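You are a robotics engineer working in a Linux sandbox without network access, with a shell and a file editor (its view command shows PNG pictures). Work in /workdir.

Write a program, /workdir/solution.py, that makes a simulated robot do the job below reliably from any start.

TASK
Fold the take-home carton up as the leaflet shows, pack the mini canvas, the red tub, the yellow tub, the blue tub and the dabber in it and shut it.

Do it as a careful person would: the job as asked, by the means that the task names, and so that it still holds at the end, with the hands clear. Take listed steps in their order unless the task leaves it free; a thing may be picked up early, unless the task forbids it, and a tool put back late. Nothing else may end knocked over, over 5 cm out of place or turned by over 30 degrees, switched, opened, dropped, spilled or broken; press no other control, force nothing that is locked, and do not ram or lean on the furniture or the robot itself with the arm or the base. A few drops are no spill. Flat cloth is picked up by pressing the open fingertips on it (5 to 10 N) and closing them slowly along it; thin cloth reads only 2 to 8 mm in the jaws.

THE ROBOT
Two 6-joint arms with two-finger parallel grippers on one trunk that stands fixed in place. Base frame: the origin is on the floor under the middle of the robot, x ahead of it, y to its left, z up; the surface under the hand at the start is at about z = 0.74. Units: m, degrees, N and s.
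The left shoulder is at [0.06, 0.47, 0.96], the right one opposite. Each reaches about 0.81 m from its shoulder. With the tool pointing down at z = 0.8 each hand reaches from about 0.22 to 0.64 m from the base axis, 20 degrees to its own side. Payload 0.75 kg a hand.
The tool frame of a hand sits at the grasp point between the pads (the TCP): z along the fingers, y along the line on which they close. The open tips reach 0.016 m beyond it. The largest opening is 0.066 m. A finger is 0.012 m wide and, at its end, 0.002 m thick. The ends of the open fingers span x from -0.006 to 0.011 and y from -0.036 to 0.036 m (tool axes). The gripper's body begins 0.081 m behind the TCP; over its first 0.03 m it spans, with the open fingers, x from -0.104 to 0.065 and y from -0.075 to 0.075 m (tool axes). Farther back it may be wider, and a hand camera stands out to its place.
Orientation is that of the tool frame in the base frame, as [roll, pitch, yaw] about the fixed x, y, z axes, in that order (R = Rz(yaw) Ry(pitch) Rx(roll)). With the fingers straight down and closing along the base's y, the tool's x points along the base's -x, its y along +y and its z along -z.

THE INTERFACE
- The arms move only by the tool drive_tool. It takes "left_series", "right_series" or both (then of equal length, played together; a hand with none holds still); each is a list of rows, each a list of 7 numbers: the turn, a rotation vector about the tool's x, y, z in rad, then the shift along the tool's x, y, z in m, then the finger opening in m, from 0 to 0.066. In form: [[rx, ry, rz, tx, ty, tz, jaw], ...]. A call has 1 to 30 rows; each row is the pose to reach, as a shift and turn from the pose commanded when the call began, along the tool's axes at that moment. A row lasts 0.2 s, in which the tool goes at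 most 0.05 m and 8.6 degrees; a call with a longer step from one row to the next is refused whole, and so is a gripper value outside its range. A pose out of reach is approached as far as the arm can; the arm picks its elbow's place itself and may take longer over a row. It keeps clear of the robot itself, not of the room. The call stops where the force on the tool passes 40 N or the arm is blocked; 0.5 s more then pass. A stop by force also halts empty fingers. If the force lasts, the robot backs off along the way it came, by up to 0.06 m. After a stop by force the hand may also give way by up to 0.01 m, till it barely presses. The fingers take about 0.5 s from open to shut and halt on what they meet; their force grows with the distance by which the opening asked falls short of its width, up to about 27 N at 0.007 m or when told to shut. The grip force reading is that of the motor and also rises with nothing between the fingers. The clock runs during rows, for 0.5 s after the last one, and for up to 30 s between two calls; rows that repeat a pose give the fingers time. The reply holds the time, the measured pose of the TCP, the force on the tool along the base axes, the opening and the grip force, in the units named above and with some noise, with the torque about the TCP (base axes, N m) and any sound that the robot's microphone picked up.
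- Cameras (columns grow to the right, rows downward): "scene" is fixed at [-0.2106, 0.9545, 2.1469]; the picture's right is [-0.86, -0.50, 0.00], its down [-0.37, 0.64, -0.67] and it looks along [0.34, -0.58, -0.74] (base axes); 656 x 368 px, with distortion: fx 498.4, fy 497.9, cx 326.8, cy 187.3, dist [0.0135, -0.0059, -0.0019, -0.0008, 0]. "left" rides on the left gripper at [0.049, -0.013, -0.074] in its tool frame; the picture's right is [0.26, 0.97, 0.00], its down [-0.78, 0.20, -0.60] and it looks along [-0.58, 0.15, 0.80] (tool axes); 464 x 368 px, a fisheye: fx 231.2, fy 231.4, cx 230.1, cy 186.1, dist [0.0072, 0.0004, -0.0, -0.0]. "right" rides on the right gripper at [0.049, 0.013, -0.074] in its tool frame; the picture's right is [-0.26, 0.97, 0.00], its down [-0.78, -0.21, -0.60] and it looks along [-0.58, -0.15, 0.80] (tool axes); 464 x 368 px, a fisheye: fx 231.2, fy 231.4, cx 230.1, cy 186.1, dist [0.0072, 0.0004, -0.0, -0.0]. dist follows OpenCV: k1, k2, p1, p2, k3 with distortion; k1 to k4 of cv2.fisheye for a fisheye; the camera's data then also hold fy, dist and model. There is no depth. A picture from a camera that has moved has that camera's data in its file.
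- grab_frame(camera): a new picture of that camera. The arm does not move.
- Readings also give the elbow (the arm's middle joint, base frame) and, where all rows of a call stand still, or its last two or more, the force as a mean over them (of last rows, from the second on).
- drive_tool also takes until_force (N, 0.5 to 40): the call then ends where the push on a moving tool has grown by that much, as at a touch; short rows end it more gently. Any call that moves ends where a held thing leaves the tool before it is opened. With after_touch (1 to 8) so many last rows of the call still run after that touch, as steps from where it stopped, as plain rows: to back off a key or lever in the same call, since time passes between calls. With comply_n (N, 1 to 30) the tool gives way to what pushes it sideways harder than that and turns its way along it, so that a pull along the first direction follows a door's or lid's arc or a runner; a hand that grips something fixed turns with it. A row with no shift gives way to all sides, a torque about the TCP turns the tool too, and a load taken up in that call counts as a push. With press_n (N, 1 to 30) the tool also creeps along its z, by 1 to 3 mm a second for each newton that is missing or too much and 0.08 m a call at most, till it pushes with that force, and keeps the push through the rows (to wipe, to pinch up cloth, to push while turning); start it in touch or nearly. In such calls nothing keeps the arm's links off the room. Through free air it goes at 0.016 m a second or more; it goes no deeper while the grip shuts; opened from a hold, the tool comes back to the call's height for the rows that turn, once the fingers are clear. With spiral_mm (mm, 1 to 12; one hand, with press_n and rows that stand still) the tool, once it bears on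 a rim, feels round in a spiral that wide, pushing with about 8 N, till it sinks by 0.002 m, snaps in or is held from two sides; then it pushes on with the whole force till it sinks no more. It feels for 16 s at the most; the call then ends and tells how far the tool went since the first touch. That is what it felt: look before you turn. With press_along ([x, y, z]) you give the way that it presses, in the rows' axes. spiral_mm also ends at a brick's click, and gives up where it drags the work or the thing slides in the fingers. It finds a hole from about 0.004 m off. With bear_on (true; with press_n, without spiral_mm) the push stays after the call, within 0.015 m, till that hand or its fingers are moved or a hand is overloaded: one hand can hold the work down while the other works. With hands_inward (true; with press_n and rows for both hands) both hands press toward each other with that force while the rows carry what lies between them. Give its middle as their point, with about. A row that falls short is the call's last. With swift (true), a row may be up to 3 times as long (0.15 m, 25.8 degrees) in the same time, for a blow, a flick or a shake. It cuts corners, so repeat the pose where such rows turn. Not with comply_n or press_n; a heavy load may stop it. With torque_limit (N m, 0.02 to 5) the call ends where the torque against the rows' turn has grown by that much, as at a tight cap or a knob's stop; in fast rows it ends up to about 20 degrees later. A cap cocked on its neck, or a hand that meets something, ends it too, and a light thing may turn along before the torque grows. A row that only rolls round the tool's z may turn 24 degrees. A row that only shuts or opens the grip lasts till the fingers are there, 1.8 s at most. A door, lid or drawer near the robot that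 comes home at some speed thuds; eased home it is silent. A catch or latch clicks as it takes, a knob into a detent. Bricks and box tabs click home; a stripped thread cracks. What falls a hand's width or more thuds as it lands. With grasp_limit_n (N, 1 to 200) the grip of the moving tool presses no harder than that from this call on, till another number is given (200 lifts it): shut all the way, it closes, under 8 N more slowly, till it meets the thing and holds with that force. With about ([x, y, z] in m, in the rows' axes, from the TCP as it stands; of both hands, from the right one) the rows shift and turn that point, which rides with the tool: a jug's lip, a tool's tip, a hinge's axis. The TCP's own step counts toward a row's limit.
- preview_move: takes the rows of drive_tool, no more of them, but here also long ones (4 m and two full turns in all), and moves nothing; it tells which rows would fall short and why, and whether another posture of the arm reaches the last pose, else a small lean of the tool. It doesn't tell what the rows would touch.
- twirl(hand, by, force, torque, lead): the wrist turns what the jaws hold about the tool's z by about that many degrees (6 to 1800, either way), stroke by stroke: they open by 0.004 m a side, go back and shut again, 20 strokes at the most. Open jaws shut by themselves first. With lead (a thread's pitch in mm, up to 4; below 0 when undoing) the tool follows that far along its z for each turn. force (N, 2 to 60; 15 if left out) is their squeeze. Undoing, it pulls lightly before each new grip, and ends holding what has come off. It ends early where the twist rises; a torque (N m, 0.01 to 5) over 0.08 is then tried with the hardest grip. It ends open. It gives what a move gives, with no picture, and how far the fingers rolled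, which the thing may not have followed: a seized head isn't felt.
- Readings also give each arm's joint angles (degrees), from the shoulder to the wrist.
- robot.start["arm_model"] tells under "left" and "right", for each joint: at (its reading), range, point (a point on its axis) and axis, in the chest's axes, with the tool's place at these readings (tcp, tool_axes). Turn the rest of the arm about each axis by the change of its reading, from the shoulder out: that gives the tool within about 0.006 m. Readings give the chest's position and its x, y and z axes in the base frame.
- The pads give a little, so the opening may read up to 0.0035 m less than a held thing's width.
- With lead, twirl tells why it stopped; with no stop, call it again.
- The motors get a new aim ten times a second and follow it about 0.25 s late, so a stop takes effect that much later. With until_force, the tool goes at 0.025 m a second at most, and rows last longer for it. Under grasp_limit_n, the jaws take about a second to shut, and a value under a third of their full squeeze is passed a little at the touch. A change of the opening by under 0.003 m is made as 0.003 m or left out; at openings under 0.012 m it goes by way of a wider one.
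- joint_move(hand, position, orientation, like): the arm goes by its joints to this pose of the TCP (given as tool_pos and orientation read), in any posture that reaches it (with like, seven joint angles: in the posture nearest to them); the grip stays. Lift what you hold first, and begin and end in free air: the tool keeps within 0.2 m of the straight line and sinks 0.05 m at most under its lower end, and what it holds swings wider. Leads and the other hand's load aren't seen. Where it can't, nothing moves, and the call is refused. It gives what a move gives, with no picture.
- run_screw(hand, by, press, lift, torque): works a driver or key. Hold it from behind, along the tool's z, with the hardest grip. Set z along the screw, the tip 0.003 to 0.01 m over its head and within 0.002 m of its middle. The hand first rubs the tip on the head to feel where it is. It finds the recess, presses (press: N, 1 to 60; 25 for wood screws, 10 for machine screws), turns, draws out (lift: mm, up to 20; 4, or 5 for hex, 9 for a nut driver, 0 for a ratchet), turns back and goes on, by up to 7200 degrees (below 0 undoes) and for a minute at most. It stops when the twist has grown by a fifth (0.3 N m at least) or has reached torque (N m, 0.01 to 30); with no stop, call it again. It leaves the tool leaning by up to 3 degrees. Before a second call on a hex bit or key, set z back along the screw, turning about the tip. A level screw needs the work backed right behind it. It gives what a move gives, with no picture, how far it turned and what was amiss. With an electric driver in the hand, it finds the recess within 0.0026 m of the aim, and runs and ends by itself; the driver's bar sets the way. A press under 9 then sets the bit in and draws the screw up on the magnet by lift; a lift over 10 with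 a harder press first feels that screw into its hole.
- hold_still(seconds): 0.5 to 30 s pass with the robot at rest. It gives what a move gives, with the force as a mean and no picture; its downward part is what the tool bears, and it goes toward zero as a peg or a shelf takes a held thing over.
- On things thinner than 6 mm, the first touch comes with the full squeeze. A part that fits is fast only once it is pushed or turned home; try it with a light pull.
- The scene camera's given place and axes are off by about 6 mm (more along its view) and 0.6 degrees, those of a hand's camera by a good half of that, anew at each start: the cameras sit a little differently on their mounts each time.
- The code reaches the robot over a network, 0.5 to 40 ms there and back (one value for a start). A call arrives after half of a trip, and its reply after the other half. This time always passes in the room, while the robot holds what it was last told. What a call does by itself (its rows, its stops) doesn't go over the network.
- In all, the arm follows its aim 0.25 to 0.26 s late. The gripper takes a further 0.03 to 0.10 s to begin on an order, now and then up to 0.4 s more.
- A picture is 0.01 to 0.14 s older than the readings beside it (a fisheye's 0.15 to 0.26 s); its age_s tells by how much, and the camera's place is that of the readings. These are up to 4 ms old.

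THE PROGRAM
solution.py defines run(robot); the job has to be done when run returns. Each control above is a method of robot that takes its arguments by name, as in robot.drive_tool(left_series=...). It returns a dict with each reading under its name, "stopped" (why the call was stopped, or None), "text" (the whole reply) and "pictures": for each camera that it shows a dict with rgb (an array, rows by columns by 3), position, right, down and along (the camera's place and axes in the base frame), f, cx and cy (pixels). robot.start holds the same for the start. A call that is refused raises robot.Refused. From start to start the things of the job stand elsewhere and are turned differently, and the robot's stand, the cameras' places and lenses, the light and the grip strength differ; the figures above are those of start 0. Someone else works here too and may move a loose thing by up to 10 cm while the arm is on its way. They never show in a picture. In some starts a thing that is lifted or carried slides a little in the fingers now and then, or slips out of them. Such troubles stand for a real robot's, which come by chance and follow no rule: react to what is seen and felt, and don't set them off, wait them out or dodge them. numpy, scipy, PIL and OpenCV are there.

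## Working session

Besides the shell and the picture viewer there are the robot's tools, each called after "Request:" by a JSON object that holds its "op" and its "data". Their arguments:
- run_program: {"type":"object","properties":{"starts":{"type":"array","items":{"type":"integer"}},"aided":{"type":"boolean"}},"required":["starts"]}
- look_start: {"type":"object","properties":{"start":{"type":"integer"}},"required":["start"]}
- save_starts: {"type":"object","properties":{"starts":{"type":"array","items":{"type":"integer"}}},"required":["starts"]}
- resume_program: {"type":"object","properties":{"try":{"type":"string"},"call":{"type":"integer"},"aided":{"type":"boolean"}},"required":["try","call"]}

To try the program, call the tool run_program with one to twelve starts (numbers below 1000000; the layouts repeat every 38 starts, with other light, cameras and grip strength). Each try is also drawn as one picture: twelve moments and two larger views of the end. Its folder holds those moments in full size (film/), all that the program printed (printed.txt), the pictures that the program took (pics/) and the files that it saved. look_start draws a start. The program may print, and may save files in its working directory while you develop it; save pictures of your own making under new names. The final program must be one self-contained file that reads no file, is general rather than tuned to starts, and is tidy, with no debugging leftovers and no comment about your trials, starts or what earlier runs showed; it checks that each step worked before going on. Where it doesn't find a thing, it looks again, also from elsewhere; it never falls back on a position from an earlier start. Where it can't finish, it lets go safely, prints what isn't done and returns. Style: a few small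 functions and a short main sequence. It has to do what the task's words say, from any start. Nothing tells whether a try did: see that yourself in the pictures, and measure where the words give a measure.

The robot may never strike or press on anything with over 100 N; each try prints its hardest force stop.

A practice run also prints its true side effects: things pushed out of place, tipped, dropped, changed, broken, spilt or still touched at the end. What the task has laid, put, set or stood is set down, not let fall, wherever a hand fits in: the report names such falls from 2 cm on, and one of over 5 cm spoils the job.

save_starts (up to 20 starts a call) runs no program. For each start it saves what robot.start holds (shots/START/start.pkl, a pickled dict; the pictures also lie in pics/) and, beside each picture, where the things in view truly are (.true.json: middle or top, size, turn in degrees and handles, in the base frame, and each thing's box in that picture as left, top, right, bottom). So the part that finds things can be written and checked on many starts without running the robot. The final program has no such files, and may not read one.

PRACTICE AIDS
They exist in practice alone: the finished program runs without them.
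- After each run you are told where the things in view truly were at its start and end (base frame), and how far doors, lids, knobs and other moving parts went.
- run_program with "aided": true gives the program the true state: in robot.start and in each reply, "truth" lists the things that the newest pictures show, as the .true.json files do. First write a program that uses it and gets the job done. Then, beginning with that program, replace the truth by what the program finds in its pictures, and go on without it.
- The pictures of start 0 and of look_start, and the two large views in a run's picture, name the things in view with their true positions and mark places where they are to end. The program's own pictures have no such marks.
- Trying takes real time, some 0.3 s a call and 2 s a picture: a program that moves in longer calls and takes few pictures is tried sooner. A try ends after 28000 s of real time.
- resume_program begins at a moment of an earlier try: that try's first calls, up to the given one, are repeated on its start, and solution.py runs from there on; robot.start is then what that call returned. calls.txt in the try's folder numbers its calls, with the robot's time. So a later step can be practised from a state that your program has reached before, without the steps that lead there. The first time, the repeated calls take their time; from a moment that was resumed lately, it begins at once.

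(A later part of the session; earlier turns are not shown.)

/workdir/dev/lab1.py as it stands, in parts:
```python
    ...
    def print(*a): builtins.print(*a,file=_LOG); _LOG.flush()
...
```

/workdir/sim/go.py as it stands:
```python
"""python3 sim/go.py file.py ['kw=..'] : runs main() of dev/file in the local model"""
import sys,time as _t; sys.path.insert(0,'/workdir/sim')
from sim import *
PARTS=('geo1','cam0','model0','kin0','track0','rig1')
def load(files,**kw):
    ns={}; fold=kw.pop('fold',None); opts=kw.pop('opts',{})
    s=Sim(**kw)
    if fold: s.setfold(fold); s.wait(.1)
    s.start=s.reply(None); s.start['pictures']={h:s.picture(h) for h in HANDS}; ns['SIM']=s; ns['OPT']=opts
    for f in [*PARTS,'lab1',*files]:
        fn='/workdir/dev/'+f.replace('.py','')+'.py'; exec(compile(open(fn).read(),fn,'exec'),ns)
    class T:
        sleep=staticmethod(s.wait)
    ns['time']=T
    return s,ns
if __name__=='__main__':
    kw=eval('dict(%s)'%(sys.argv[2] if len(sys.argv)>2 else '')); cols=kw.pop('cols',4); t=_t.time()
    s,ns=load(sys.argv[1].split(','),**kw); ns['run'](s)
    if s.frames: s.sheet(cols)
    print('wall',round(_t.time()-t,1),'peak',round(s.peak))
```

```bash
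cd /workdir; cat sim/sim.py
```

```text
"""Local stand-in for the robot and the carton (development only)."""
import mujoco, numpy as np, cv2, copy, pickle
from scipy.spatial.transform import Rotation as Rot, Slerp
import types
K=types.ModuleType('K')
for f in ('core0','cam0','model0','kin0'): exec(open('/workdir/dev/'+f+'.py').read(),K.__dict__)
pose,inv,apply,rot,HANDS=K.pose,K.inv,K.apply,K.rot,K.HANDS
S=lambda a:' '.join('%.6g'%x for x in np.ravel(a))
def quat(R): return Rot.from_matrix(R).as_quat()[[3,0,1,2]]
NAME={'sideL':'left side','sideR':'right side','fearL':'left front ear','fearR':'right front ear','bearL':'left back ear','bearR':'right back ear','front':'front wall','top':'wall top','inner':'inner wall','back':'back wall','lid':'lid','flap':'lid flap','wingL':'left lid wing','wingR':'right lid wing'}
LEN={'side':187,'fear':43,'bear':43,'fron':187,'top':180,'inne':180,'back':184,'lid':173,'flap':163,'wing':171}
DEF=dict(mu_f=.7,mu_t=.35,mu_c=.4,My=.35,ear=1.,limit=178,neg=-60,setk=.52,kp=[58,175,150,60,37,10.4],fr=[.2,2.6,1.3,.6,.25,.13],sag=.76,off=0.,edge=.28,C=(.40,-.08,0.),seed=0,items=None,boards=None)
LIM=np.array([[-175,175],[-104,70],[2,178],[-175,175],[-105,126],[-175,175]])
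def xml(P):
    A=[];B=[];act=[];eq=[];ex=[]
    for s,n in((1,'p'),(-1,'m')):
        v=[(x,s*y,z) for z,xs,ys in((16,(-1.2,8.6),(0,2.2)),(-60,(-27.5,24.5),(7,33))) for x in xs for y in ys]
        A.append(f'<mesh name="f{n}" vertex="{S(np.array(v)/1000)}"/>')
    for h in HANDS:
        ct,ca=(2,1|4|8) if h=='left' else (4,1|2|8)
        def g(name,body,rgb='.25 .25 .28',mu=.5): return f'<geom name="{h}:{name}" {body} contype="{ct}" conaffinity="{ca}" rgba="{rgb} 1" priority="2" friction="{mu} .002 .0001" mass="0"/>'
        def box(name,x,y,z,rgb='.3 .3 .33'):
            b=np.array([x,y,z])/1000; return g(name,f'type="box" pos="{S(b.mean(1))}" size="{S(abs(b[:,1]-b[:,0])/2)}"',rgb)
        I=lambda m,p='0 0 0',i=1e-3:f'<inertial pos="{p}" mass="{m}" diaginertia="{i} {i} {i}"/>'
        def J(i,ax): return f'<joint name="{h}{i}" axis="{ax}" damping="{P["kp"][i]*.1}" armature="{[.1,.395,.383,.14,.02,.01][i]}" frictionloss="{P["fr"][i]}" solreffriction=".004 1" solimpfriction=".99 .999 .001"/>'
        col='.45 .2 .2' if h=='right' else '.2 .25 .5'
        fing=''.join(f'<body name="{h}f{n}" gravcomp="1">{I(.05,i=1e-5)}<joint name="{h}f{n}" type="slide" axis="0 {s} 0" range="-.0005 .0331" armature=".2" damping="150"/>{g("finger"+n,f"""type="mesh" mesh="f{n}" """,col,P["mu_f"])}{box("root"+n,(-25,22),(s*7,s*30),(-81,-60))}</body>' for s,n in((1,'p'),(-1,'m')))
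        B.append(f'''<body pos="{S(K.SHOULDER[h])}" gravcomp="1">{I(.5)}{J(0,"0 0 1")}
<body gravcomp="1">{I(.8,".02 0 .2",.007)}{J(1,"0 1 0")}{g("upper",'type="capsule" size=".028" fromto="0 0 0 0 0 .3"')}
<body pos=".06 0 .3" gravcomp="1">{I(.3,".1 0 0")}{J(2,"0 1 0")}{g("fore",'type="capsule" size=".028" fromto="0 0 0 .3 0 0"')}
<body pos=".2 0 0" gravcomp="1">{I(.4,".05 0 0")}{J(3,"1 0 0")}
<body pos=".1 0 0" gravcomp="1">{I(.12,".04 0 0",1e-4)}{J(4,"0 1 0")}
<body gravcomp="1">{I(.6,".1 0 0")}{J(5,"1 0 0")}
<body name="{h}" pos="{K.HAND} 0 0" quat="{S(quat(K.TOOL))}">
{box("rail",(-20,20),(-75,75),(-103,-81))}{box("motor",(-35,15),(-16,16),(-140,-95))}{box("housing",(-104,-45),(-28,28),(-142,-98))}{box("fisheye",(20,65),(-28,28),(-99,-76),".1 .4 .1")}
{g("wrist",'type="capsule" size=".03" fromto="0 0 -.14 0 0 -.2"')}{fing}</body></body></body></body></body></body></body>''')
        act+= [f'<position joint="{h}{i}" kp="{P["kp"][i]}"/>' for i in range(6)]+[f'<position joint="{h}fp" kp="15400" forcelimited="true" forcerange="-54 54"/>']
        eq.append(f'<joint joint1="{h}fp" joint2="{h}fm" solref=".004 1" solimp=".999 .9999 .001"/>')
    def panel(n):
        par,hp,ax,o=K.PANELS[n]
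        if n=='inner': polys=[np.array([(-89.7,-151.5),(89.7,-151.5),(86.6,-196.1),(-86.6,-196.1)])/1000]
        else: polys=[o]
        t=f'<body name="{n}" '+(f'pos="{P["C"][0]} {P["C"][1]} .74" quat="{S(quat(rot([0,0,1],P["C"][2])))}"><freejoint name="base"/>' if par is None else
           f'><joint name="{n}" pos="{S(hp)}" axis="{S(ax)}" range="{P["neg"]} {100 if n in("top","inner") and P.get("stiff_top") else P["limit"]}" armature="3e-5" damping=".004" stiffness="1" frictionloss="{.012*LEN[n[:4]]/187}" solreflimit=".004 1" solimplimit=".99 .999 .001"/>')
        for k,o in enumerate(polys):
            A.append(f'<mesh name="{n}{k}" vertex="{S([(x,y,z) for x,y in o for z in (0,K.CARD)])}"/>')
            t+=f'<geom name="{n}" type="mesh" mesh="{n}{k}" density="170" contype="1" conaffinity="15" rgba=".95 .93 .88 1" friction="{P["mu_c"]} .002 .0001"/>'
        return t+''.join(panel(c) for c,p in K.PANELS.items() if p[0]==n)+'</body>'
    B.append(panel('base'))
    for a,b in(('front','inner'),('base','top')): ex.append(f'<exclude body1="{a}" body2="{b}"/>')
    for name,(x,y,yaw) in (P['items'] or {}).items():
        sh='type="cylinder" size=".018 .01"' if 'tub' in name else 'type="box" size=".035 .025 .008"' if 'canvas' in name else 'type="box" size=".045 .0085 .0085"'
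        B.append(f'<body name="{name}" pos="{x} {y} .7565" quat="{S(quat(rot([0,0,1],yaw)))}"><freejoint/><geom name="{name}" {sh} mass=".02" contype="1" conaffinity="15" rgba=".8 .5 .1 1" friction=".5"/></body>')
    W=''.join(f'<geom name="board{k}" type="box" size=".045 .12 .003" pos="{x} {y} .743" quat="{S(quat(rot([0,0,1],yaw)))}" contype="8" conaffinity="7" rgba=".5 .3 .15 1"/>' for k,(x,y,yaw) in enumerate(P['boards'] or []))
    return f'''<mujoco><option timestep=".002" cone="elliptic" impratio="10" integrator="implicitfast" noslip_iterations="0"/>
<default><geom solref=".004 1" solimp=".995 .999 .0005" condim="3"/></default><asset>{"".join(A)}</asset><worldbody>
<geom name="table" type="box" pos="{P["edge"]+.5} 0 .72" size=".5 .8 .02" contype="8" conaffinity="7" priority="1" friction="{P["mu_t"]} .002 .0001" rgba=".5 .65 .58 1"/>
<geom name="platform" type="box" pos="0 0 .79" size=".18 .6 .04" contype="8" conaffinity="7" rgba=".35 .35 .35 1"/>{W}
{"".join(B)}</worldbody><contact>{"".join(ex)}</contact><equality>{"".join(eq)}</equality><actuator>{"".join(act)}</actuator></mujoco>'''
class Refused(Exception): pass
class Sim:
    Refused=Refused; is_sim=True
    def __init__(s,**kw):
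        s.P=P={**DEF,**kw}; s.m=m=mujoco.MjModel.from_xml_string(xml(P)); s.d=d=mujoco.MjData(m)
        s.rng=np.random.default_rng(P['seed'])
        s.off={h:s.rng.normal(size=6)*[.35,.35,.5,1.2,1.2,1.2]*P['off'] for h in HANDS}
        s.qa={h:m.joint(h+'0').qposadr[0] for h in HANDS}; s.va={h:m.joint(h+'0').dofadr[0] for h in HANDS}; s.ua={'left':0,'right':7}
        s.names=[n for n in K.PANELS if n!='base']; s.ca=np.array([m.joint(n).qposadr[0] for n in s.names]); s.cj=np.array([m.joint(n).id for n in s.names])
        s.My=np.array([P['My']*LEN[n[:4]]/187*(P['ear'] if 'ear' in n else 1) for n in s.names])
        s.hi=np.full(14,8.); s.rest=np.zeros(14); s.latched=False
        s.cmd={};s.q={};s.jaw={};s.limit={h:27. for h in HANDS}
        for h,p in(('left',[.33,.11,.98]),('right',[.40,-.23,.98])): s.place(h,pose(K.down(),p),.066)
        s.queue=[]; s.hits={}; s.frames=[]; s.watch=None; s.peak=0
        s.crease(); mujoco.mj_forward(m,d); s.wait(.1); s.start=s.reply(None)
    def place(s,h,T,jaw):
        q=K.solve(h,T)[0]; s.cmd[h]=T; s.q[h]=q; s.jaw[h]=jaw; a=s.qa[h]
        s.d.qpos[a:a+6]=s.mj(h,q); s.d.qpos[a+6:a+8]=jaw/2; s.d.ctrl[s.ua[h]:s.ua[h]+7]=[*s.mj(h,q),jaw/2]; s.queue=[]
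    def setfold(s,ang):
        for n,a in ang.items():
            i=s.names.index(n); s.d.qpos[s.ca[i]]=np.radians(a); s.rest[i]=a; s.hi[i]=max(8,(a+2.8)/s.P['setk'])
        s.crease(); mujoco.mj_forward(s.m,s.d)
    def mj(s,h,q): return np.radians(q+s.off[h]-[0,0,90,0,0,0])
    def joints(s,h): return np.degrees(s.d.qpos[s.qa[h]:s.qa[h]+6])-s.off[h]+[0,0,90,0,0,0]
    def ang(s): return dict(zip(s.names,np.degrees(s.d.qpos[s.ca])))
    def crease(s):
        th=np.degrees(s.d.qpos[s.ca]); k=s.P['setk']
        up=th>s.hi; s.hi=np.where(up,th,s.hi); s.rest=np.where(up,np.maximum(s.rest,k*th-2.8),s.rest)
        dn=th<s.rest-8; s.rest=np.where(dn,th+8,s.rest); s.hi=np.where(dn,np.maximum(s.rest+8,(s.rest+2.8)/k),s.hi)
        stiff=s.My/np.radians(s.hi-s.rest); rest=s.rest.copy()
        i=[s.names.index(n) for n in('front','top','inner')]
        if not s.latched and abs(th[i[0]]-90)<6 and abs(th[i].sum()-270)<3 and abs(th[i[0]]+th[i[1]]-180)<20: s.latched=True; s.click=True
        if s.latched: rest[i]=90; stiff[i]=[10,3,3]
        s.m.jnt_stiffness[s.cj]=stiff; s.m.qpos_spring[s.ca]=np.radians(rest)
    def body(s,n): b=s.d.body(n); return pose(b.xmat.reshape(3,3),b.xpos)
    def wrench(s,h):
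        q=s.joints(h); T,P,A=K.chain(h,q); J=np.vstack([np.cross(A,T[:3,3]-P).T,A.T]); u=s.ua[h]
        tau=s.d.actuator_force[u:u+6]+s.d.qfrc_applied[s.va[h]:s.va[h]+6]*.5-np.array(s.P['kp'])*.1*s.d.qvel[s.va[h]:s.va[h]+6]
        W=np.diag([1,1,1,.02,.02,.02]); Jt=J.T@W
        return -W@np.linalg.solve(Jt.T@Jt+2e-3*np.eye(6),Jt.T@tau)
    def contacts(s):
        out={}; f=np.zeros(6)
        for i,c in enumerate(s.d.contact):
            mujoco.mj_contactForce(s.m,s.d,i,f); a,b=s.m.geom(c.geom1).name,s.m.geom(c.geom2).name
            F=c.frame.reshape(3,3).T@f[:3]
            if ':' in b and ':' not in a: a,b,F=b,a,-F
            out[a,b]=out.get((a,b),0)+F
        return out
    def touch(s):
        R=s.body('base')[:3,:3]
        return ' '.join(f'{a[0]+a[a.index(":"):] if ":" in a else a}>{b}{(R.T@F).round(0).astype(int).tolist()}'.replace(', ',',').replace('finger','') for (a,b),F in s.contacts().items() if np.linalg.norm(F)>.6 and 'table' not in (a,b) or (':' in a and np.linalg.norm(F)>.6))
    def tick(s):
        """0.02 s"""
        s.queue.append({h:np.r_[s.mj(h,s.q[h]),s.jaw[h]/2-(.004 if s.jaw[h]<=0 else 0)] for h in HANDS})
        if len(s.queue)>7:
            c=s.queue.pop(0)
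            for h in HANDS:
                u=s.ua[h]; s.d.ctrl[u:u+7]=c[h]; s.m.actuator_forcerange[u+6]=[-2*s.limit[h]-.1,54]
                s.d.qfrc_applied[s.va[h]+1]=s.P['sag']
        for k in range(2): s.crease(); mujoco.mj_step(s.m,s.d,5)
        s.n=getattr(s,'n',0)+1
        if s.n%5==0:
            for (a,b),F in s.contacts().items():
                if ':' in a and ('finger' not in a or ':' in b or b=='platform'): s.hits[a,b]=max(s.hits.get((a,b),0),round(np.linalg.norm(F),1))
            if s.watch: s.watch(s)
    def wait(s,t):
        for _ in range(round(t/.02)): s.tick()
    def truth(s):
        C=s.body('base'); out=[dict(name='take-home carton',centre=apply(C,[0,0,.0014]).round(3).tolist(),yaw=round(float(np.degrees(np.arctan2(C[1,0],C[0,0])))),tilt=round(float(np.degrees(np.arccos(min(1,C[2,2]))))))]
        return out+[dict(name='take-home carton '+NAME[n],now=round(float(a),1)) for n,a in s.ang().items()]
    def reply(s,stopped,text=''):
        r=dict(stopped=stopped,text=text,clock=round(s.d.time,2),pictures={},truth=s.truth())
        if getattr(s,'click',False): r['text']+='\nsound: a click'; s.click=False
        for h in HANDS:
            q=s.joints(h); T=K.chain(h,q)[0]; w=s.wrench(h); a=s.qa[h]; qq=q*([-1,1,1,-1,1,-1] if h=='left' else 1)
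            r.update({h+'_tool_pos':T[:3,3].round(4).tolist(),h+'_orientation':Rot.from_matrix(T[:3,:3]).as_euler('xyz',degrees=True).round(1).tolist(),h+'_wrist_force':w[:3].round(1).tolist(),h+'_ft_torque':w[3:].round(2).tolist(),
              h+'_finger_gap':round(max(0,s.d.qpos[a+6]+s.d.qpos[a+7]),4),h+'_grasp_force':round(max(0,-s.d.actuator_force[s.ua[h]+6]/2),1),h+'_joint angles':np.insert(qq,2,0).round(1).tolist()})
        return r
    def ik(s,h,T):
        q,L=K.solve(h,T,s.q[h]); bad=(q<LIM[:,0])|(q>LIM[:,1])
        if L>.604: return None,'too far'
        if bad.any(): return None,f'joint {bad.argmax()} at its end {q.round(0)}'
        if abs(q-s.q[h]).max()>25: return None,f'posture {s.q[h].round(0)} {q.round(0)}'
        return q,''
    def drive_tool(s,left_series=None,right_series=None,until_force=None,grasp_limit_n=None,swift=False,**kw):
        assert not kw,kw
        ser={h:np.array(x) for h,x in(('left',left_series),('right',right_series)) if x is not None}; n=len(next(iter(ser.values())))
        if not 1<=n<=30 or any(len(x)!=n for x in ser.values()): raise Refused('rows')
        path={h:[s.cmd[h]]+[s.cmd[h]@pose(Rot.from_rotvec(r[:3]).as_matrix(),r[3:6]) for r in x] for h,x in ser.items()}
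        k=3 if swift else 1
        for h,P in path.items():
            if (ser[h][:,6]<0).any() or (ser[h][:,6]>.066).any(): raise Refused('jaw')
            for a,b in zip(P,P[1:]):
                D=inv(a)@b; rv=np.degrees(Rot.from_matrix(D[:3,:3]).as_rotvec())
                if np.linalg.norm(D[:3,3])>.05*k or np.linalg.norm(rv)>(24 if np.linalg.norm(rv[:2])<.01 else 8.6*k): raise Refused(f'long step {D[:3,3]} {rv}')
            if grasp_limit_n: s.limit[h]=min(27.,grasp_limit_n)
        F0={h:s.wrench(h)[:3] for h in ser}; stopped=None; text=''
        for i in range(n):
            D={h:inv(P[i])@P[i+1] for h,P in path.items()}; steps=10
            if until_force: steps=max(10,int(max(np.linalg.norm(x[:3,3]) for x in D.values())/.025/.02))
            j0=dict(s.jaw); rv={h:Rot.from_matrix(x[:3,:3]).as_rotvec() for h,x in D.items()}
            for t in np.arange(1,steps+1)/steps:
                for h in ser:
                    T=path[h][i]@pose(Rot.from_rotvec(rv[h]*t).as_matrix(),D[h][:3,3]*t); q,why=s.ik(h,T)
                    if q is None: text=f'{h} hand out of reach: row {i+1} {why}'; break
                    s.q[h]=q; s.cmd[h]=T; s.jaw[h]=ser[h][i,6]
                if text: break
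                s.tick()
                if s.n%2==0:
                    for h in ser:
                        F=s.wrench(h)[:3]; d=path[h][i+1][:3,3]-path[h][i][:3,3]; s.peak=max(s.peak,np.linalg.norm(F))
                        if np.linalg.norm(F)>40 and np.linalg.norm(F)>np.linalg.norm(F0[h]): stopped='force'
                        if until_force and np.linalg.norm(d)>1e-6 and -(F-F0[h])@d/np.linalg.norm(d)>until_force: stopped='touch'
                if stopped: break
            if stopped or text: break
            if all(np.allclose(x,np.eye(4),atol=1e-7) for x in D.values()) and any(j0[h]!=s.jaw[h] for h in ser): s.wait(.4)
        if stopped or text:
            for h in ser: s.q[h]=s.joints(h); s.cmd[h]=K.chain(h,s.q[h])[0]
        s.wait(.5); return s.reply(stopped,text)
    def hold_still(s,seconds): s.wait(seconds); return s.reply(None)
    def picture(s,h):
        if not hasattr(Sim,'PIC'):
            Sim.PIC=pickle.load(open('/workdir/shots/3/start.pkl','rb'))['pictures']; x,y=np.meshgrid(np.arange(464),np.arange(368))
            Sim.RAY={k:K.Cam(Sim.PIC[k]).ray(np.c_[x.ravel(),y.ravel()]) for k in HANDS}
        sg=1 if h=='left' else -1
        M=pose(Rot.from_matrix(np.array([[.26*sg,.97,0],[-.78,.205*sg,-.6],[-.58,.15*sg,.8]]).T).as_matrix(),[.049,-.013*sg,-.074])
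        E=s.body(h)@M; rays=Sim.RAY[h]@E[:3,:3].T; gid,dist,nrm=s.cast(E[:3,3],rays,(h+':fisheye',h+':rail','platform'))
        im=s.m.geom_rgba[gid,:3].copy(); im[gid<0]=.6
        for i in np.unique(gid[gid>=0]):
            n=s.m.geom(i).name; j=np.flatnonzero(gid==i)
            if ':' in n: im[j]=.17
            if n in K.PANELS:
                F=s.body(n); p=apply(inv(F),E[:3,3]+rays[j]*dist[j,None]); im[j[abs(nrm[j]@F[:3,2])<.5]]=[.4,.3,.2]
                if n=='base':
                    for o in K.SLOTS: im[j[K.inside(o,p[:,:2])]]=[.3,.38,.35]
                else:
                    _,hp,ax,_=K.PANELS[n]; im[j[abs((p-hp)@np.cross(ax,[0,0,1]))<.001]]*=.88
        im=(im*(.6+.38*abs(nrm@K.unit([.3,.2,.9])))[:,None]).reshape(368,464,3)*255
        im=(cv2.GaussianBlur(im,(0,0),.8)+s.rng.normal(size=im.shape)*2).clip(0,255).astype(np.uint8)
        E=K.chain(h,s.joints(h))[0]@M
        return dict(Sim.PIC[h],rgb=im,position=E[:3,3],right=E[:3,0],down=E[:3,1],along=E[:3,2])
    def grab_frame(s,camera): return dict(s.reply(None),pictures={camera:s.picture(camera)})
    def state(s):
        keep={k:copy.deepcopy(v) for k,v in s.__dict__.items() if k not in('m','d','watch','frames')}
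        return keep,s.d.qpos.copy(),s.d.qvel.copy(),s.d.ctrl.copy(),s.d.time
    def restore(s,st):
        s.__dict__.update(copy.deepcopy(st[0])); s.d.qpos[:],s.d.qvel[:],s.d.ctrl[:],s.d.time=st[1:]; s.crease(); mujoco.mj_forward(s.m,s.d)
    def hulls(s):
        from scipy.spatial import ConvexHull
        H=[]; ring=np.c_[np.cos(np.arange(12)*np.pi/6),np.sin(np.arange(12)*np.pi/6)]
        for i in range(s.m.ngeom):
            t,z=s.m.geom_type[i],s.m.geom_size[i]
            if t==7: k=s.m.geom_dataid[i]; v=s.m.mesh_vert[s.m.mesh_vertadr[k]:][:s.m.mesh_vertnum[k]]
            elif t==6: v=np.array([(a,b,c) for a in(-1,1) for b in(-1,1) for c in(-1,1)])*z
            else: v=np.array([(*(r*z[0]*k),e*(z[1]+(z[0]*l if t==3 else 0))) for r in ring for e in(-1,1) for k,l in(((1,0),(.6,.8)) if t==3 else((1,0),))])
            H.append(np.unique(ConvexHull(v).equations.round(6),axis=0))
        return H
    def cast(s,eye,rays,hide=('platform',)):
        if not hasattr(Sim,'H') or len(Sim.H)!=s.m.ngeom: Sim.H=s.hulls()
        n=len(rays); gid=np.full(n,-1); dist=np.full(n,9.); nrm=np.zeros((n,3))
        for i,E in enumerate(Sim.H):
            if any(k in s.m.geom(i).name for k in hide): continue
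            c=s.d.geom_xpos[i]-eye; R=s.d.geom_xmat[i].reshape(3,3); b=rays@c
            j=np.flatnonzero(c@c-b*b<s.m.geom_rbound[i]**2); N=E[:,:3]@R.T
            den=rays[j]@N.T; den[den==0]=1e-12; t=(N@c-E[:,3])/den
            tin=np.where(den<0,t,-9); k=tin.argmax(1); tin=tin.max(1); ok=(tin<np.where(den>0,t,9).min(1))&(tin>0)&(tin<dist[j])
            j=j[ok]; gid[j]=i; dist[j]=tin[ok]; nrm[j]=N[k[ok]]
        return gid,dist,nrm
    def view(s,az=200,el=30,at=(0,0,30),width=.5,size=(320,240),tag=''):
        C=s.body('base'); c=C[:3,3]+np.array(at)/1000; d=-rot([0,0,1],az)@rot([0,1,0],-el)@[1,0,0]
        r=K.unit(np.cross(d,[0,0,1])); dn=np.cross(d,r); W,H=size; D=1.2
        x,y=np.meshgrid(np.arange(W)-W/2,np.arange(H)-H/2); rays=d*D+(x[...,None]*r+y[...,None]*dn)*width/W
        rays=(rays/np.linalg.norm(rays,axis=-1,keepdims=True)).reshape(-1,3)
        gid,dist,nrm=s.cast(c-d*D,rays,('platform','upper'))
        im=(s.m.geom_rgba[gid,:3]*(.55+.3*abs(nrm@K.unit([.3,.5,.8]))+.25*abs(nrm@d))[:,None]).clip(0,1); im[gid<0]=.85
        im=im.reshape(H,W,3); G=gid.reshape(H,W); e=(G!=np.roll(G,1,0))|(G!=np.roll(G,1,1)); im[e]*=.55
        im=np.ascontiguousarray((im[...,::-1]*255).astype(np.uint8)); cv2.putText(im,tag,(3,12),0,.42,(0,0,200),1)
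        s.frames.append(im); return im
    def sheet(s,cols=4,fn='/workdir/scratch/a.png'):
        ims=list(s.frames)
        while len(ims)%cols: ims.append(ims[0]*0)
        cv2.imwrite(fn,np.vstack([np.hstack(ims[i:i+cols]) for i in range(0,len(ims),cols)]))
if __name__=='__main__':
    import time; t=time.time(); s=Sim(); print(time.time()-t, s.m.body_subtreemass[s.m.body('base').id]); t=time.time(); s.wait(2); print(time.time()-t)
    print(s.reply(None)); t=time.time(); s.view(width=.9); s.setfold({n:90 for n in s.names if n not in('lid',)}); s.view(az=-60,width=.9); print(time.time()-t); s.wait(1); print(s.ang(),s.touch()); s.view(az=-60); s.sheet(3)
```

View /workdir/start0/pics/000_scene.png

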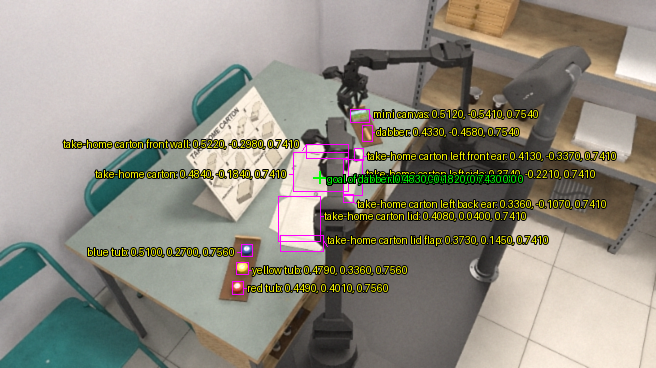

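```bash
cd /workdir; cat shots/15/pics/*scene*.true.json | python3 -c "
import json,sys
d=json.load(sys.stdin)
for t in d['things']: print(t)
"; ls runs/018_start3 runs/018_start3/film; cat runs/018_start3/calls.txt | head -50
```

```text
{'name': 'take-home carton', 'centre': [0.418, -0.075, 0.741], 'size': [0.183, 0.193, 0.003], 'yaw': 2.0, 'tilt': 0, 'foot_top_z': [0.74, 0.743], 'box': [287, 177, 379, 251]}
{'name': 'mini canvas', 'centre': [0.511, -0.337, 0.754], 'size': [0.07, 0.05, 0.016], 'yaw': -70.0, 'tilt': 0, 'foot_top_z': [0.746, 0.762], 'box': [389, 267, 428, 304]}
{'name': 'take-home carton inside', 'top': [0.418, -0.073, 0.743], 'size': [0.156, 0.156], 'yaw': 2.0}
{'name': 'red tub', 'centre': [0.462, 0.522, 0.756], 'size': [0.036, 0.036, 0.02], 'yaw': 165.0, 'tilt': 0, 'foot_top_z': [0.746, 0.766]}
{'name': 'yellow tub', 'centre': [0.444, 0.453, 0.756], 'size': [0.036, 0.036, 0.02], 'yaw': -155.0, 'tilt': 0, 'foot_top_z': [0.746, 0.766]}
{'name': 'blue tub', 'centre': [0.426, 0.383, 0.756], 'size': [0.036, 0.036, 0.02], 'yaw': -115.0, 'tilt': 0, 'foot_top_z': [0.746, 0.766]}
{'name': 'dabber', 'centre': [0.401, -0.372, 0.754], 'size': [0.09, 0.017, 0.017], 'yaw': 20.0, 'tilt': 0, 'foot_top_z': [0.746, 0.763], 'box': [351, 299, 386, 329]}
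{'name': 'take-home carton left side', 'centre': [0.303, -0.08, 0.741], 'moves': 'turns', 'axis': [-0.04, 1.0, 0.0], 'pivot': [0.327, -0.079, 0.741], 'now': 0.0, 'shut_open': [90.0, 0.0], 'box': [270, 195, 310, 256]}
{'name': 'take-home carton left front ear', 'centre': [0.308, -0.202, 0.741], 'handles': [[0.318, -0.225, 0.741]], 'moves': 'turns', 'axis': [-1.0, -0.04, 0.0], 'pivot': [0.306, -0.173, 0.741], 'now': -0.0, 'shut_open': [90.0, 0.0], 'box': [291, 251, 316, 276]}
{'name': 'take-home carton left back ear', 'centre': [0.298, 0.04, 0.741], 'handles': [[0.306, 0.061, 0.741]], 'moves': 'turns', 'axis': [1.0, 0.04, 0.0], 'pivot': [0.298, 0.013, 0.741], 'now': 0.0, 'shut_open': [90.0, 0.0], 'box': [267, 182, 286, 200]}
{'name': 'take-home carton front wall', 'centre': [0.423, -0.196, 0.741], 'moves': 'turns', 'axis': [-1.0, -0.04, 0.0], 'pivot': [0.422, -0.172, 0.741], 'now': -0.0, 'shut_open': [90.0, 0.0], 'box': [310, 229, 388, 268]}
{'name': 'take-home carton back wall', 'centre': [0.413, 0.046, 0.741], 'moves': 'turns', 'axis': [1.0, 0.04, 0.0], 'pivot': [0.414, 0.021, 0.741], 'now': -0.0, 'shut_open': [90.0, 0.0], 'box': [282, 165, 349, 195]}
{'name': 'take-home carton wall top', 'centre': [0.424, -0.223, 0.741], 'moves': 'turns', 'axis': [-1.0, -0.04, 0.0], 'pivot': [0.424, -0.22, 0.741], 'now': -0.0, 'shut_open': [90.0, 0.0], 'box': [318, 244, 387, 269]}
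{'name': 'take-home carton inner wall', 'centre': [0.425, -0.25, 0.741], 'handles': [[0.426, -0.266, 0.741]], 'moves': 'turns', 'axis': [-1.0, -0.04, 0.0], 'pivot': [0.424, -0.226, 0.741], 'now': 0.0, 'shut_open': [90.0, 0.0], 'box': [319, 247, 395, 286]}
{'name': 'take-home carton right side', 'centre': [0.534, -0.07, 0.741], 'moves': 'turns', 'axis': [0.04, -1.0, 0.0], 'pivot': [0.51, -0.071, 0.741], 'now': 0.0, 'shut_open': [90.0, 0.0], 'box': [350, 173, 395, 228]}
{'name': 'take-home carton lid flap', 'centre': [0.404, 0.272, 0.741], 'handles': [[0.403, 0.284, 0.741]], 'moves': 'turns', 'axis': [1.0, 0.04, 0.0], 'pivot': [0.404, 0.252, 0.741], 'now': 0.0, 'shut_open': [90.0, 0.0], 'box': [268, 127, 318, 141]}
runs/018_start3:
calls.txt
film
film.png
log.pkl
log.txt
pics
printed.txt
solution.py
states.pkl

runs/018_start3/film:
00_0s.png
01_5s.png
02_5s.png
03_11s.png
04_16s.png
05_16s.png
06_22s.png
07_22s.png
08_28s.png
09_33s.png
10_33s.png
11_38s.png
1 2.9 s drive_tool
2 2.9 s grab_frame
3 3.9 s drive_tool
4 4.6 s drive_tool
5 5.3 s drive_tool
6 6.6 s drive_tool
7 7.6 s drive_tool
8 10.9 s drive_tool
9 10.9 s grab_frame
10 11.9 s drive_tool
11 12.8 s drive_tool
12 13.5 s drive_tool
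13 13.5 s grab_frame
14 14.9 s drive_tool
15 16.2 s drive_tool
16 19.1 s drive_tool
17 21.8 s drive_tool
18 23.1 s drive_tool
19 24.5 s drive_tool
20 24.5 s grab_frame
21 25.2 s drive_tool
22 27.9 s drive_tool
23 30.6 s drive_tool
24 32.2 s drive_tool
25 33.5 s drive_tool
26 33.5 s grab_frame
27 34.4 s drive_tool
28 37.9 s hold_still
```

```bash
cd /workdir; python3 -c "
import cv2,numpy as np
a=[cv2.imread(f'shots/{s}/pics/'+f) for s in (15,3) for f in sorted(__import__('os').listdir(f'shots/{s}/pics')) if f.endswith(('left.png','right.png'))]
cv2.imwrite('scratch/a.png',cv2.resize(np.vstack([np.hstack(a[:2]),np.hstack(a[2:])]),None,fx=1.5,fy=1.5))"; cat runs/018_start3/log.txt | cut -c1-220; cat runs/018_start3/printed.txt | head -40
```

```text
#15 lifted t=16.2 tip [-113.1  -19.3   14.4] F [-2. -8.  2.] {} [0.469, -0.11, 0.758] -5.0 7 
#16 pinched gap 8.4 grip 23.9 M [-0.19 -0.27  0.13] t=19.1 tip [-118.4  -18.9   18.8] F [1. 2. 4.] {'sideL': 18.0, 'sideR': 1.6} [0.481, -0.107, 0.745] -5.0 2 
#17 top 105 gap 9.9 grip 28.6 M [-0.52 -0.68 -0.02] t=21.8 tip [-98.  -23.2  33.4] F [ -5. -10.  25.] {'sideL': 67.9, 'sideR': 1.3} [0.48, -0.101, 0.741] -4.0 0 
#18 back 80 gap 9.6 grip 28.1 M [-0.32 -0.41  0.09] t=23.1 tip [-110.   -21.1   25.7] F [ 3.  4. 14.] {'sideL': 44.5, 'sideR': 1.3} [0.482, -0.101, 0.741] -6.0 0 
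#20 free t=24.5 tip [-116.3  -27.7   15.2] F [ 1. -1.  3.] {'sideL': 32.5, 'sideR': 1.3} [0.482, -0.101, 0.742] -6.0 0 
#22 pinched gap 16.8 grip 32.1 M [-0.06 -0.43 -0.15] t=27.9 tip [-114.3  -26.5   15.3] F [-4. -8. 14.] {'sideL': 28.2, 'sideR': 1.2} [0.475, -0.103, 0.742] -8.0 0 
#23 top 130 gap 15.1 grip 31.9 M [-0.44 -0.43 -0.27] t=30.6 tip [-92.1 -28.6  33.5] F [-3. -8. 24.] {'sideL': 81.0, 'sideR': 1.1} [0.478, -0.098, 0.741] -7.0 0 
#24 back 100 gap 13.9 grip 32.3 M [-0.33 -0.16 -0.01] t=32.2 tip [-105.2  -28.1   27.5] F [ 1. -1. 18.] {'sideL': 54.6, 'sideR': 1.1} [0.478, -0.098, 0.741] -7.0 0 
#26 free t=33.5 tip [-107.5  -31.7   15.2] F [1. 1. 2.] {'sideL': 39.5, 'sideR': 1.1} [0.478, -0.098, 0.742] -7.0 0 
#27 out t=34.4 tip [-104.5  -34.8   65.8] F [ 7.  8. -2.] {'sideL': 39.5, 'sideR': 1.1} [0.478, -0.098, 0.742] -7.0 0 
#28 wait t=37.9 tip [-105.2  -35.6   66.2] F [ 5.  7. -3.] {'sideL': 39.5, 'sideR': 1.1} [0.478, -0.098, 0.742] -7.0 0 
```

View /workdir/scratch/a.png

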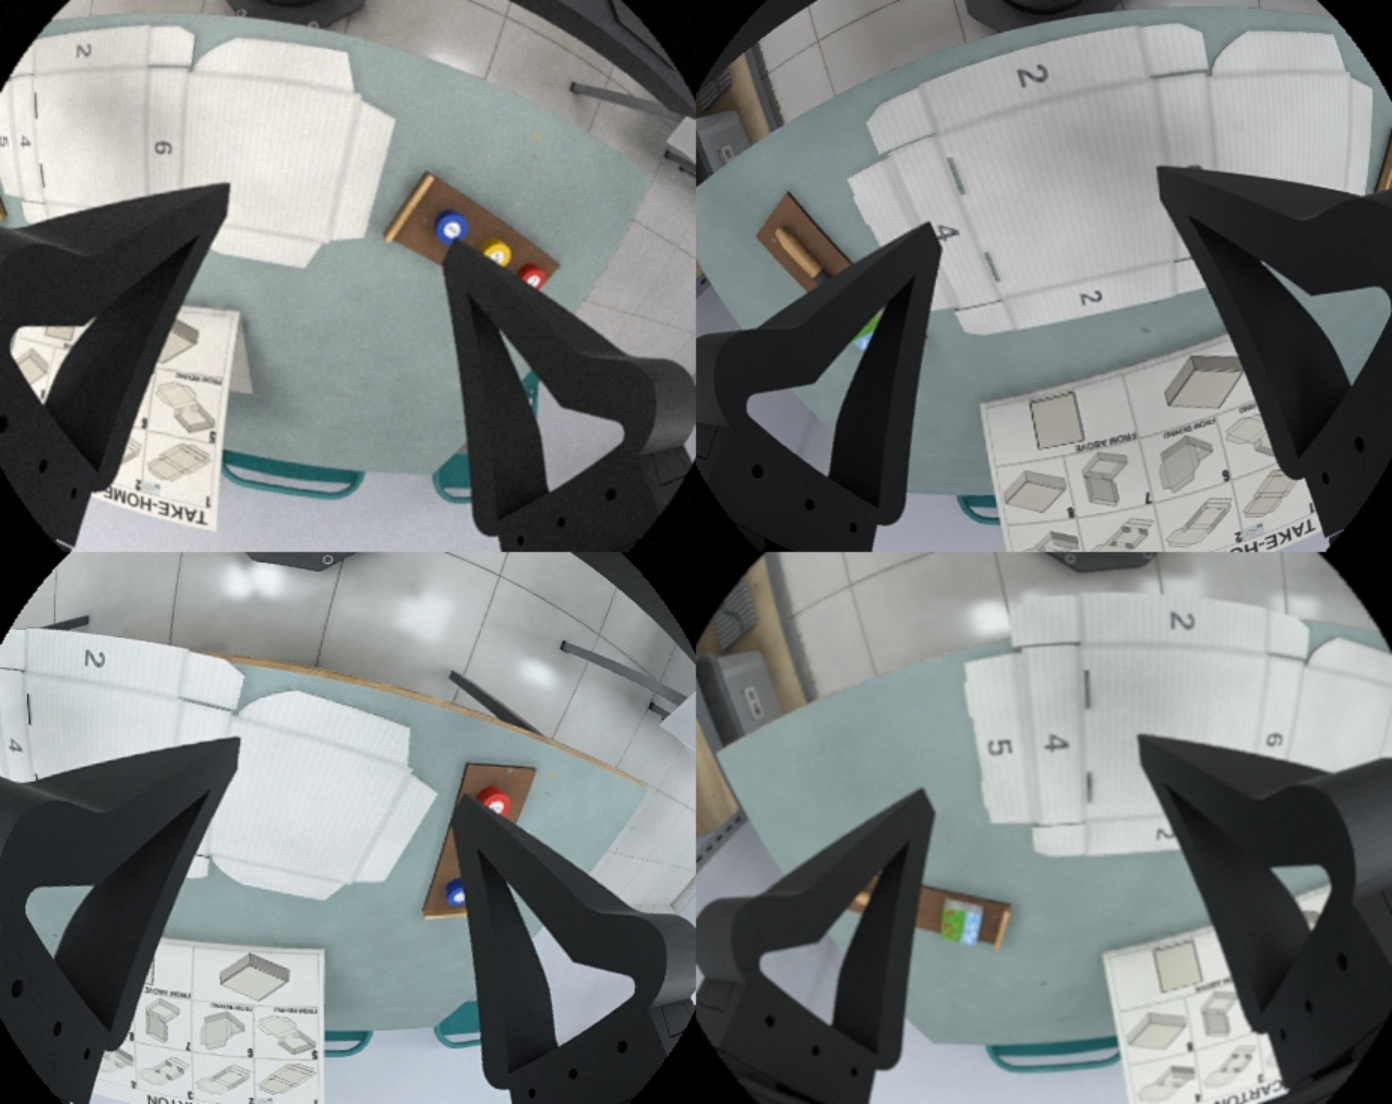

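View /workdir/runs/018_start3/film.png

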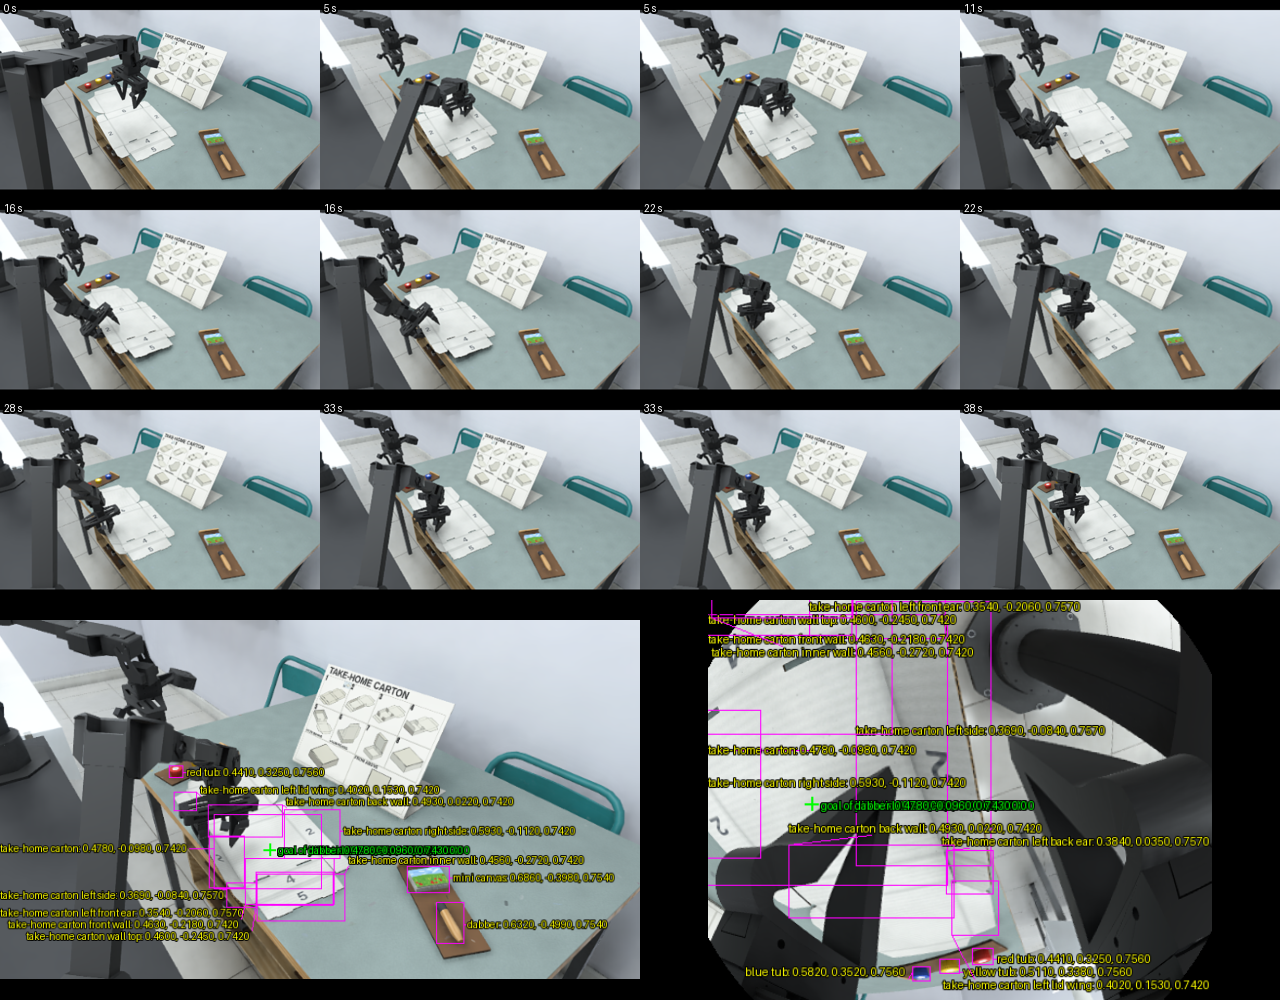

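```bash
cd /workdir; python3 sim/go.py p1,p2,f3 "C=(.418,-.075,2),off=1,edge=.22,mu_f=1.,cols=6,opts=dict(S=12,N=22)" | cut -c1-230; cat runs/009*/log.txt runs/009*/printed.txt 2>/dev/null| cut -c1-200 | head -40
```

```text
 see right high 0.97 err [ 0.1 -1.3  1.5] [ 2.8  3.4 -1. ] off by [ 0.2  0.1 -0.2]
 see right low 0.96 err [ 0.  -1.3  1.5] [ 2.6  3.5 -1.2] off by [ 0.1  0.2 -0.2]
#5 hover t=4.1 | r [-113 -31  6] e[-0 -0 -0] F[0 -0 5] gap 66.0/0 | | [0.418, -0.075, 0.741] 2 0
        
#6 down t=4.8 | r [-114 -32  2] e[-1 -2 1] F[-1 -1 13] gap 66.0/0 | | [0.418, -0.075, 0.741] 2 0
       r:p>table[1,1,-14] 
#7 pressed t=5.7 | r [-114 -32  1] e[-1 -2 0] F[-4 -5 32] gap 65.8/0 | | [0.418, -0.075, 0.741] 2 0
       r:m>base[3,3,-27] 
 see right pressed 0.96 err [ 0.  -1.2  1.5] [ 2.5  3.4 -1.2] off by [ 0.1  0.2 -0.1]
  tips [-81.1 -32.4   2.7] [-146.8  -32.     0.1]
#9 squeezed t=6.8 | r [-111 -32  2] e[-1 -2 0] F[-4 -6 31] gap 57.3/12 | | [0.419, -0.075, 0.742] 2 0
       r:p>sideL[13,1,1] r:m>base[-10,3,-26] 
#10 roll 4 t=7.7 | r [-111 -32  3] e[1 -2 -0] F[-3 -6 26] gap 57.0/12 | sideL=4 | [0.419, -0.075, 0.742] 2 0
       r:p>sideL[13,-1,3] r:m>base[-11,3,-23] 
#11 roll 10 t=8.6 | r [-111 -32  6] e[1 -2 0] F[-3 -5 22] gap 56.5/12 | sideL=10 | [0.419, -0.075, 0.742] 2 0
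       r:p>sideL[14,-1,5] r:m>base[-12,3,-22] 
#12 roll 20 t=9.5 | r [-111 -32  10] e[1 -2 0] F[-3 -5 22] gap 55.7/12 | sideL=20 | [0.419, -0.075, 0.741] 2 0
       r:p>sideL[16,0,2] r:m>base[-14,3,-19] 
#13 roll 34 t=10.4 | r [-105 -32  14] e[4 -2 -1] F[-2 -4 19] gap 44.7/0 | sideL=14 | [0.419, -0.075, 0.741] 2 0
       r:m>base[0,1,-14] 
#14 roll 50 t=11.5 | r [-102 -32  19] e[3 -2 -2] F[-2 -3 18] gap 44.3/0 | sideL=14 | [0.419, -0.075, 0.741] 2 0
       r:m>base[-1,1,-15] 
#15 free t=12.6 | r [-117 -31  18] e[-2 0 0] F[3 4 -7] gap 66.0/0 | sideL=14 | [0.42, -0.074, 0.741] 2 0
        
 see right astride 0.96 err [-0.  -1.3  1.4] [ 2.3  3.3 -1.3] off by [ 0.   0.2 -0.1]
#18 down t=14.7 | r [-119 -32  3] e[-3 -1 0] F[-5 -5 14] gap 54.7/0 | sideL=14 | [0.421, -0.073, 0.742] 2 0
       r:m>sideL[2,2,-8] 
#19 squeeze t=15.4 | r [-118 -33  7] e[-0 -1 -0] F[-3 -4 12] gap 39.7/8 | sideL=20 | [0.421, -0.072, 0.742] 2 0
       r:p>sideL[9,-1,1] r:m>sideL[-8,1,-7] 
#20 squeeze t=16.1 | r [-123 -34  12] e[1 -1 -3] F[-2 -3 9] gap 30.6/9 | sideL=22 | [0.425, -0.071, 0.742] 2 0
       r:p>sideL[11,-1,4] r:m>sideL[-11,1,-8] 
#21 squeeze t=16.8 | r [-131 -37  17] e[-2 -4 -9] F[-2 -4 5] gap 18.8/0 | sideL=14 | [0.433, -0.069, 0.741] 3 0
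        
#22 squeeze t=17.5 | r [-116 -37  27] e[-0 -4 -9] F[-2 -4 5] gap 9.4/0 | sideL=14 | [0.433, -0.069, 0.741] 3 0
        
#23 squeeze t=18.2 | r [-90 -36 25] e[-1 -3 -10] F[-3 -3 5] gap 0.0/17 | sideL=14 | [0.433, -0.069, 0.741] 3 0
        
#24 squeeze t=19.1 | r [-82 -36 23] e[0 -2 -8] F[-2 -3 4] gap 0.0/17 | sideL=14 | [0.433, -0.069, 0.741] 3 0
        
   !! None ['right hand out of reach: row 2 joint 1 at its end [ 39.  71.  38.  30. 110. -51.]']
#25 squeeze t=19.8 | r [-86 -36 18] e[0 0 0] F[2 3 -5] gap 0.0/17 | sideL=14 | [0.433, -0.069, 0.741] 3 0
        
#27 free t=22.6 | r [-111 -33  50] e[1 -1 4] F[5 5 -8] gap 40.0/0 | sideL=14 | [0.433, -0.069, 0.741] 3 0
        
== mark 27 end
wall 8.7 peak 33
mount left 0.057531860192293414 [[0.25701, -0.7745, -0.57801, 0.0479], [0.96641, 0.20646, 0.15306, -0.0107], [0.00079, -0.59793, 0.80155, -0.07097], [0.0, 0.0, 0.0, 1.0]]
mount right 0.053944636105270435 [[-0.25369, -0.77685, -0.57632, 0.04302], [0.96728, -0.20232, -0.15307, 0.0102], [0.00231, -0.5963, 0.80276, -0.0722], [0.0, 0.0, 0.0, 1.0]]
see right hover 217 219 0.25 [ 1.3  1.  -1.5] [-0.3 -1.   3.8] sd [0.5 1.6 1. ] 
see right hover 160 164 0.23 [ 1.1  0.9 -0.1] [ 0.5 -1.3  2.2] sd [0.3 2.  0.9] 
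above t=6.9 tip [-74.4 -19.6   6.1] F [2. 3. 2.] {} [0.418, -0.075, 0.741] 2.0 0 
[-142.3  -19.5    3.2]
down t=7.7 tip [-74.  -18.8   4.7] F [ 0. -2. 11.] {} [0.418, -0.075, 0.741] 2.0 0 
see right down 189 193 0.26 [ 1.   0.8 -0.1] [-1.1 -2.4  1.2] sd [0.3 2.3 1. ] 
down t=7.7 tip [-75.6 -19.8   3.7] F [ 0. -2. 11.] {} [0.418, -0.075, 0.741] 2.0 0 
[-143.6  -19.9    0.7]
close 0.0605 4.7 t=13.8 tip [-78.2 -19.3   3.8] F [-0. -1. 11.] {} [0.418, -0.075, 0.741] 2.0 0 
roll 0.0605 4.9 t=14.5 tip [-141.   -19.8    3.3] F [-4. -6.  9.] {'sideL': 3.2} [0.418, -0.075, 0.741] 2.0 0 
roll 0.0605 5.2 t=15.2 tip [-140.9  -20.1    6.7] F [-4. -6.  9.] {'sideL': 6.3} [0.418, -0.075, 0.741] 2.0 0 
roll 0.0489 0.1 t=16.4 tip [-130.7  -19.7    8.8] F [-3. -5.  8.] {} [0.415, -0.076, 0.742] 2.0 0 
roll 0.0375 0.5 t=17.2 tip [-120.9  -21.4    9.6] F [-3. -5.  6.] {} [0.411, -0.077, 0.741] 1.0 0 
roll 0.0259 0.5 t=18.1 tip [-111.3  -20.9    9. ] F [-4. -4.  6.] {} [0.406, -0.078, 0.741] 1.0 0 
roll 0.0113 0.1 t=19.1 tip [-102.2  -21.6    7.1] F [-3. -5.  2.] {} [0.402, -0.079, 0.742] 0.0 0 
open t=21.0 tip [-85.6 -20.5   2.7] F [-5. -3. 10.] {} [0.419, -0.07, 0.741] 2.0 0 
```

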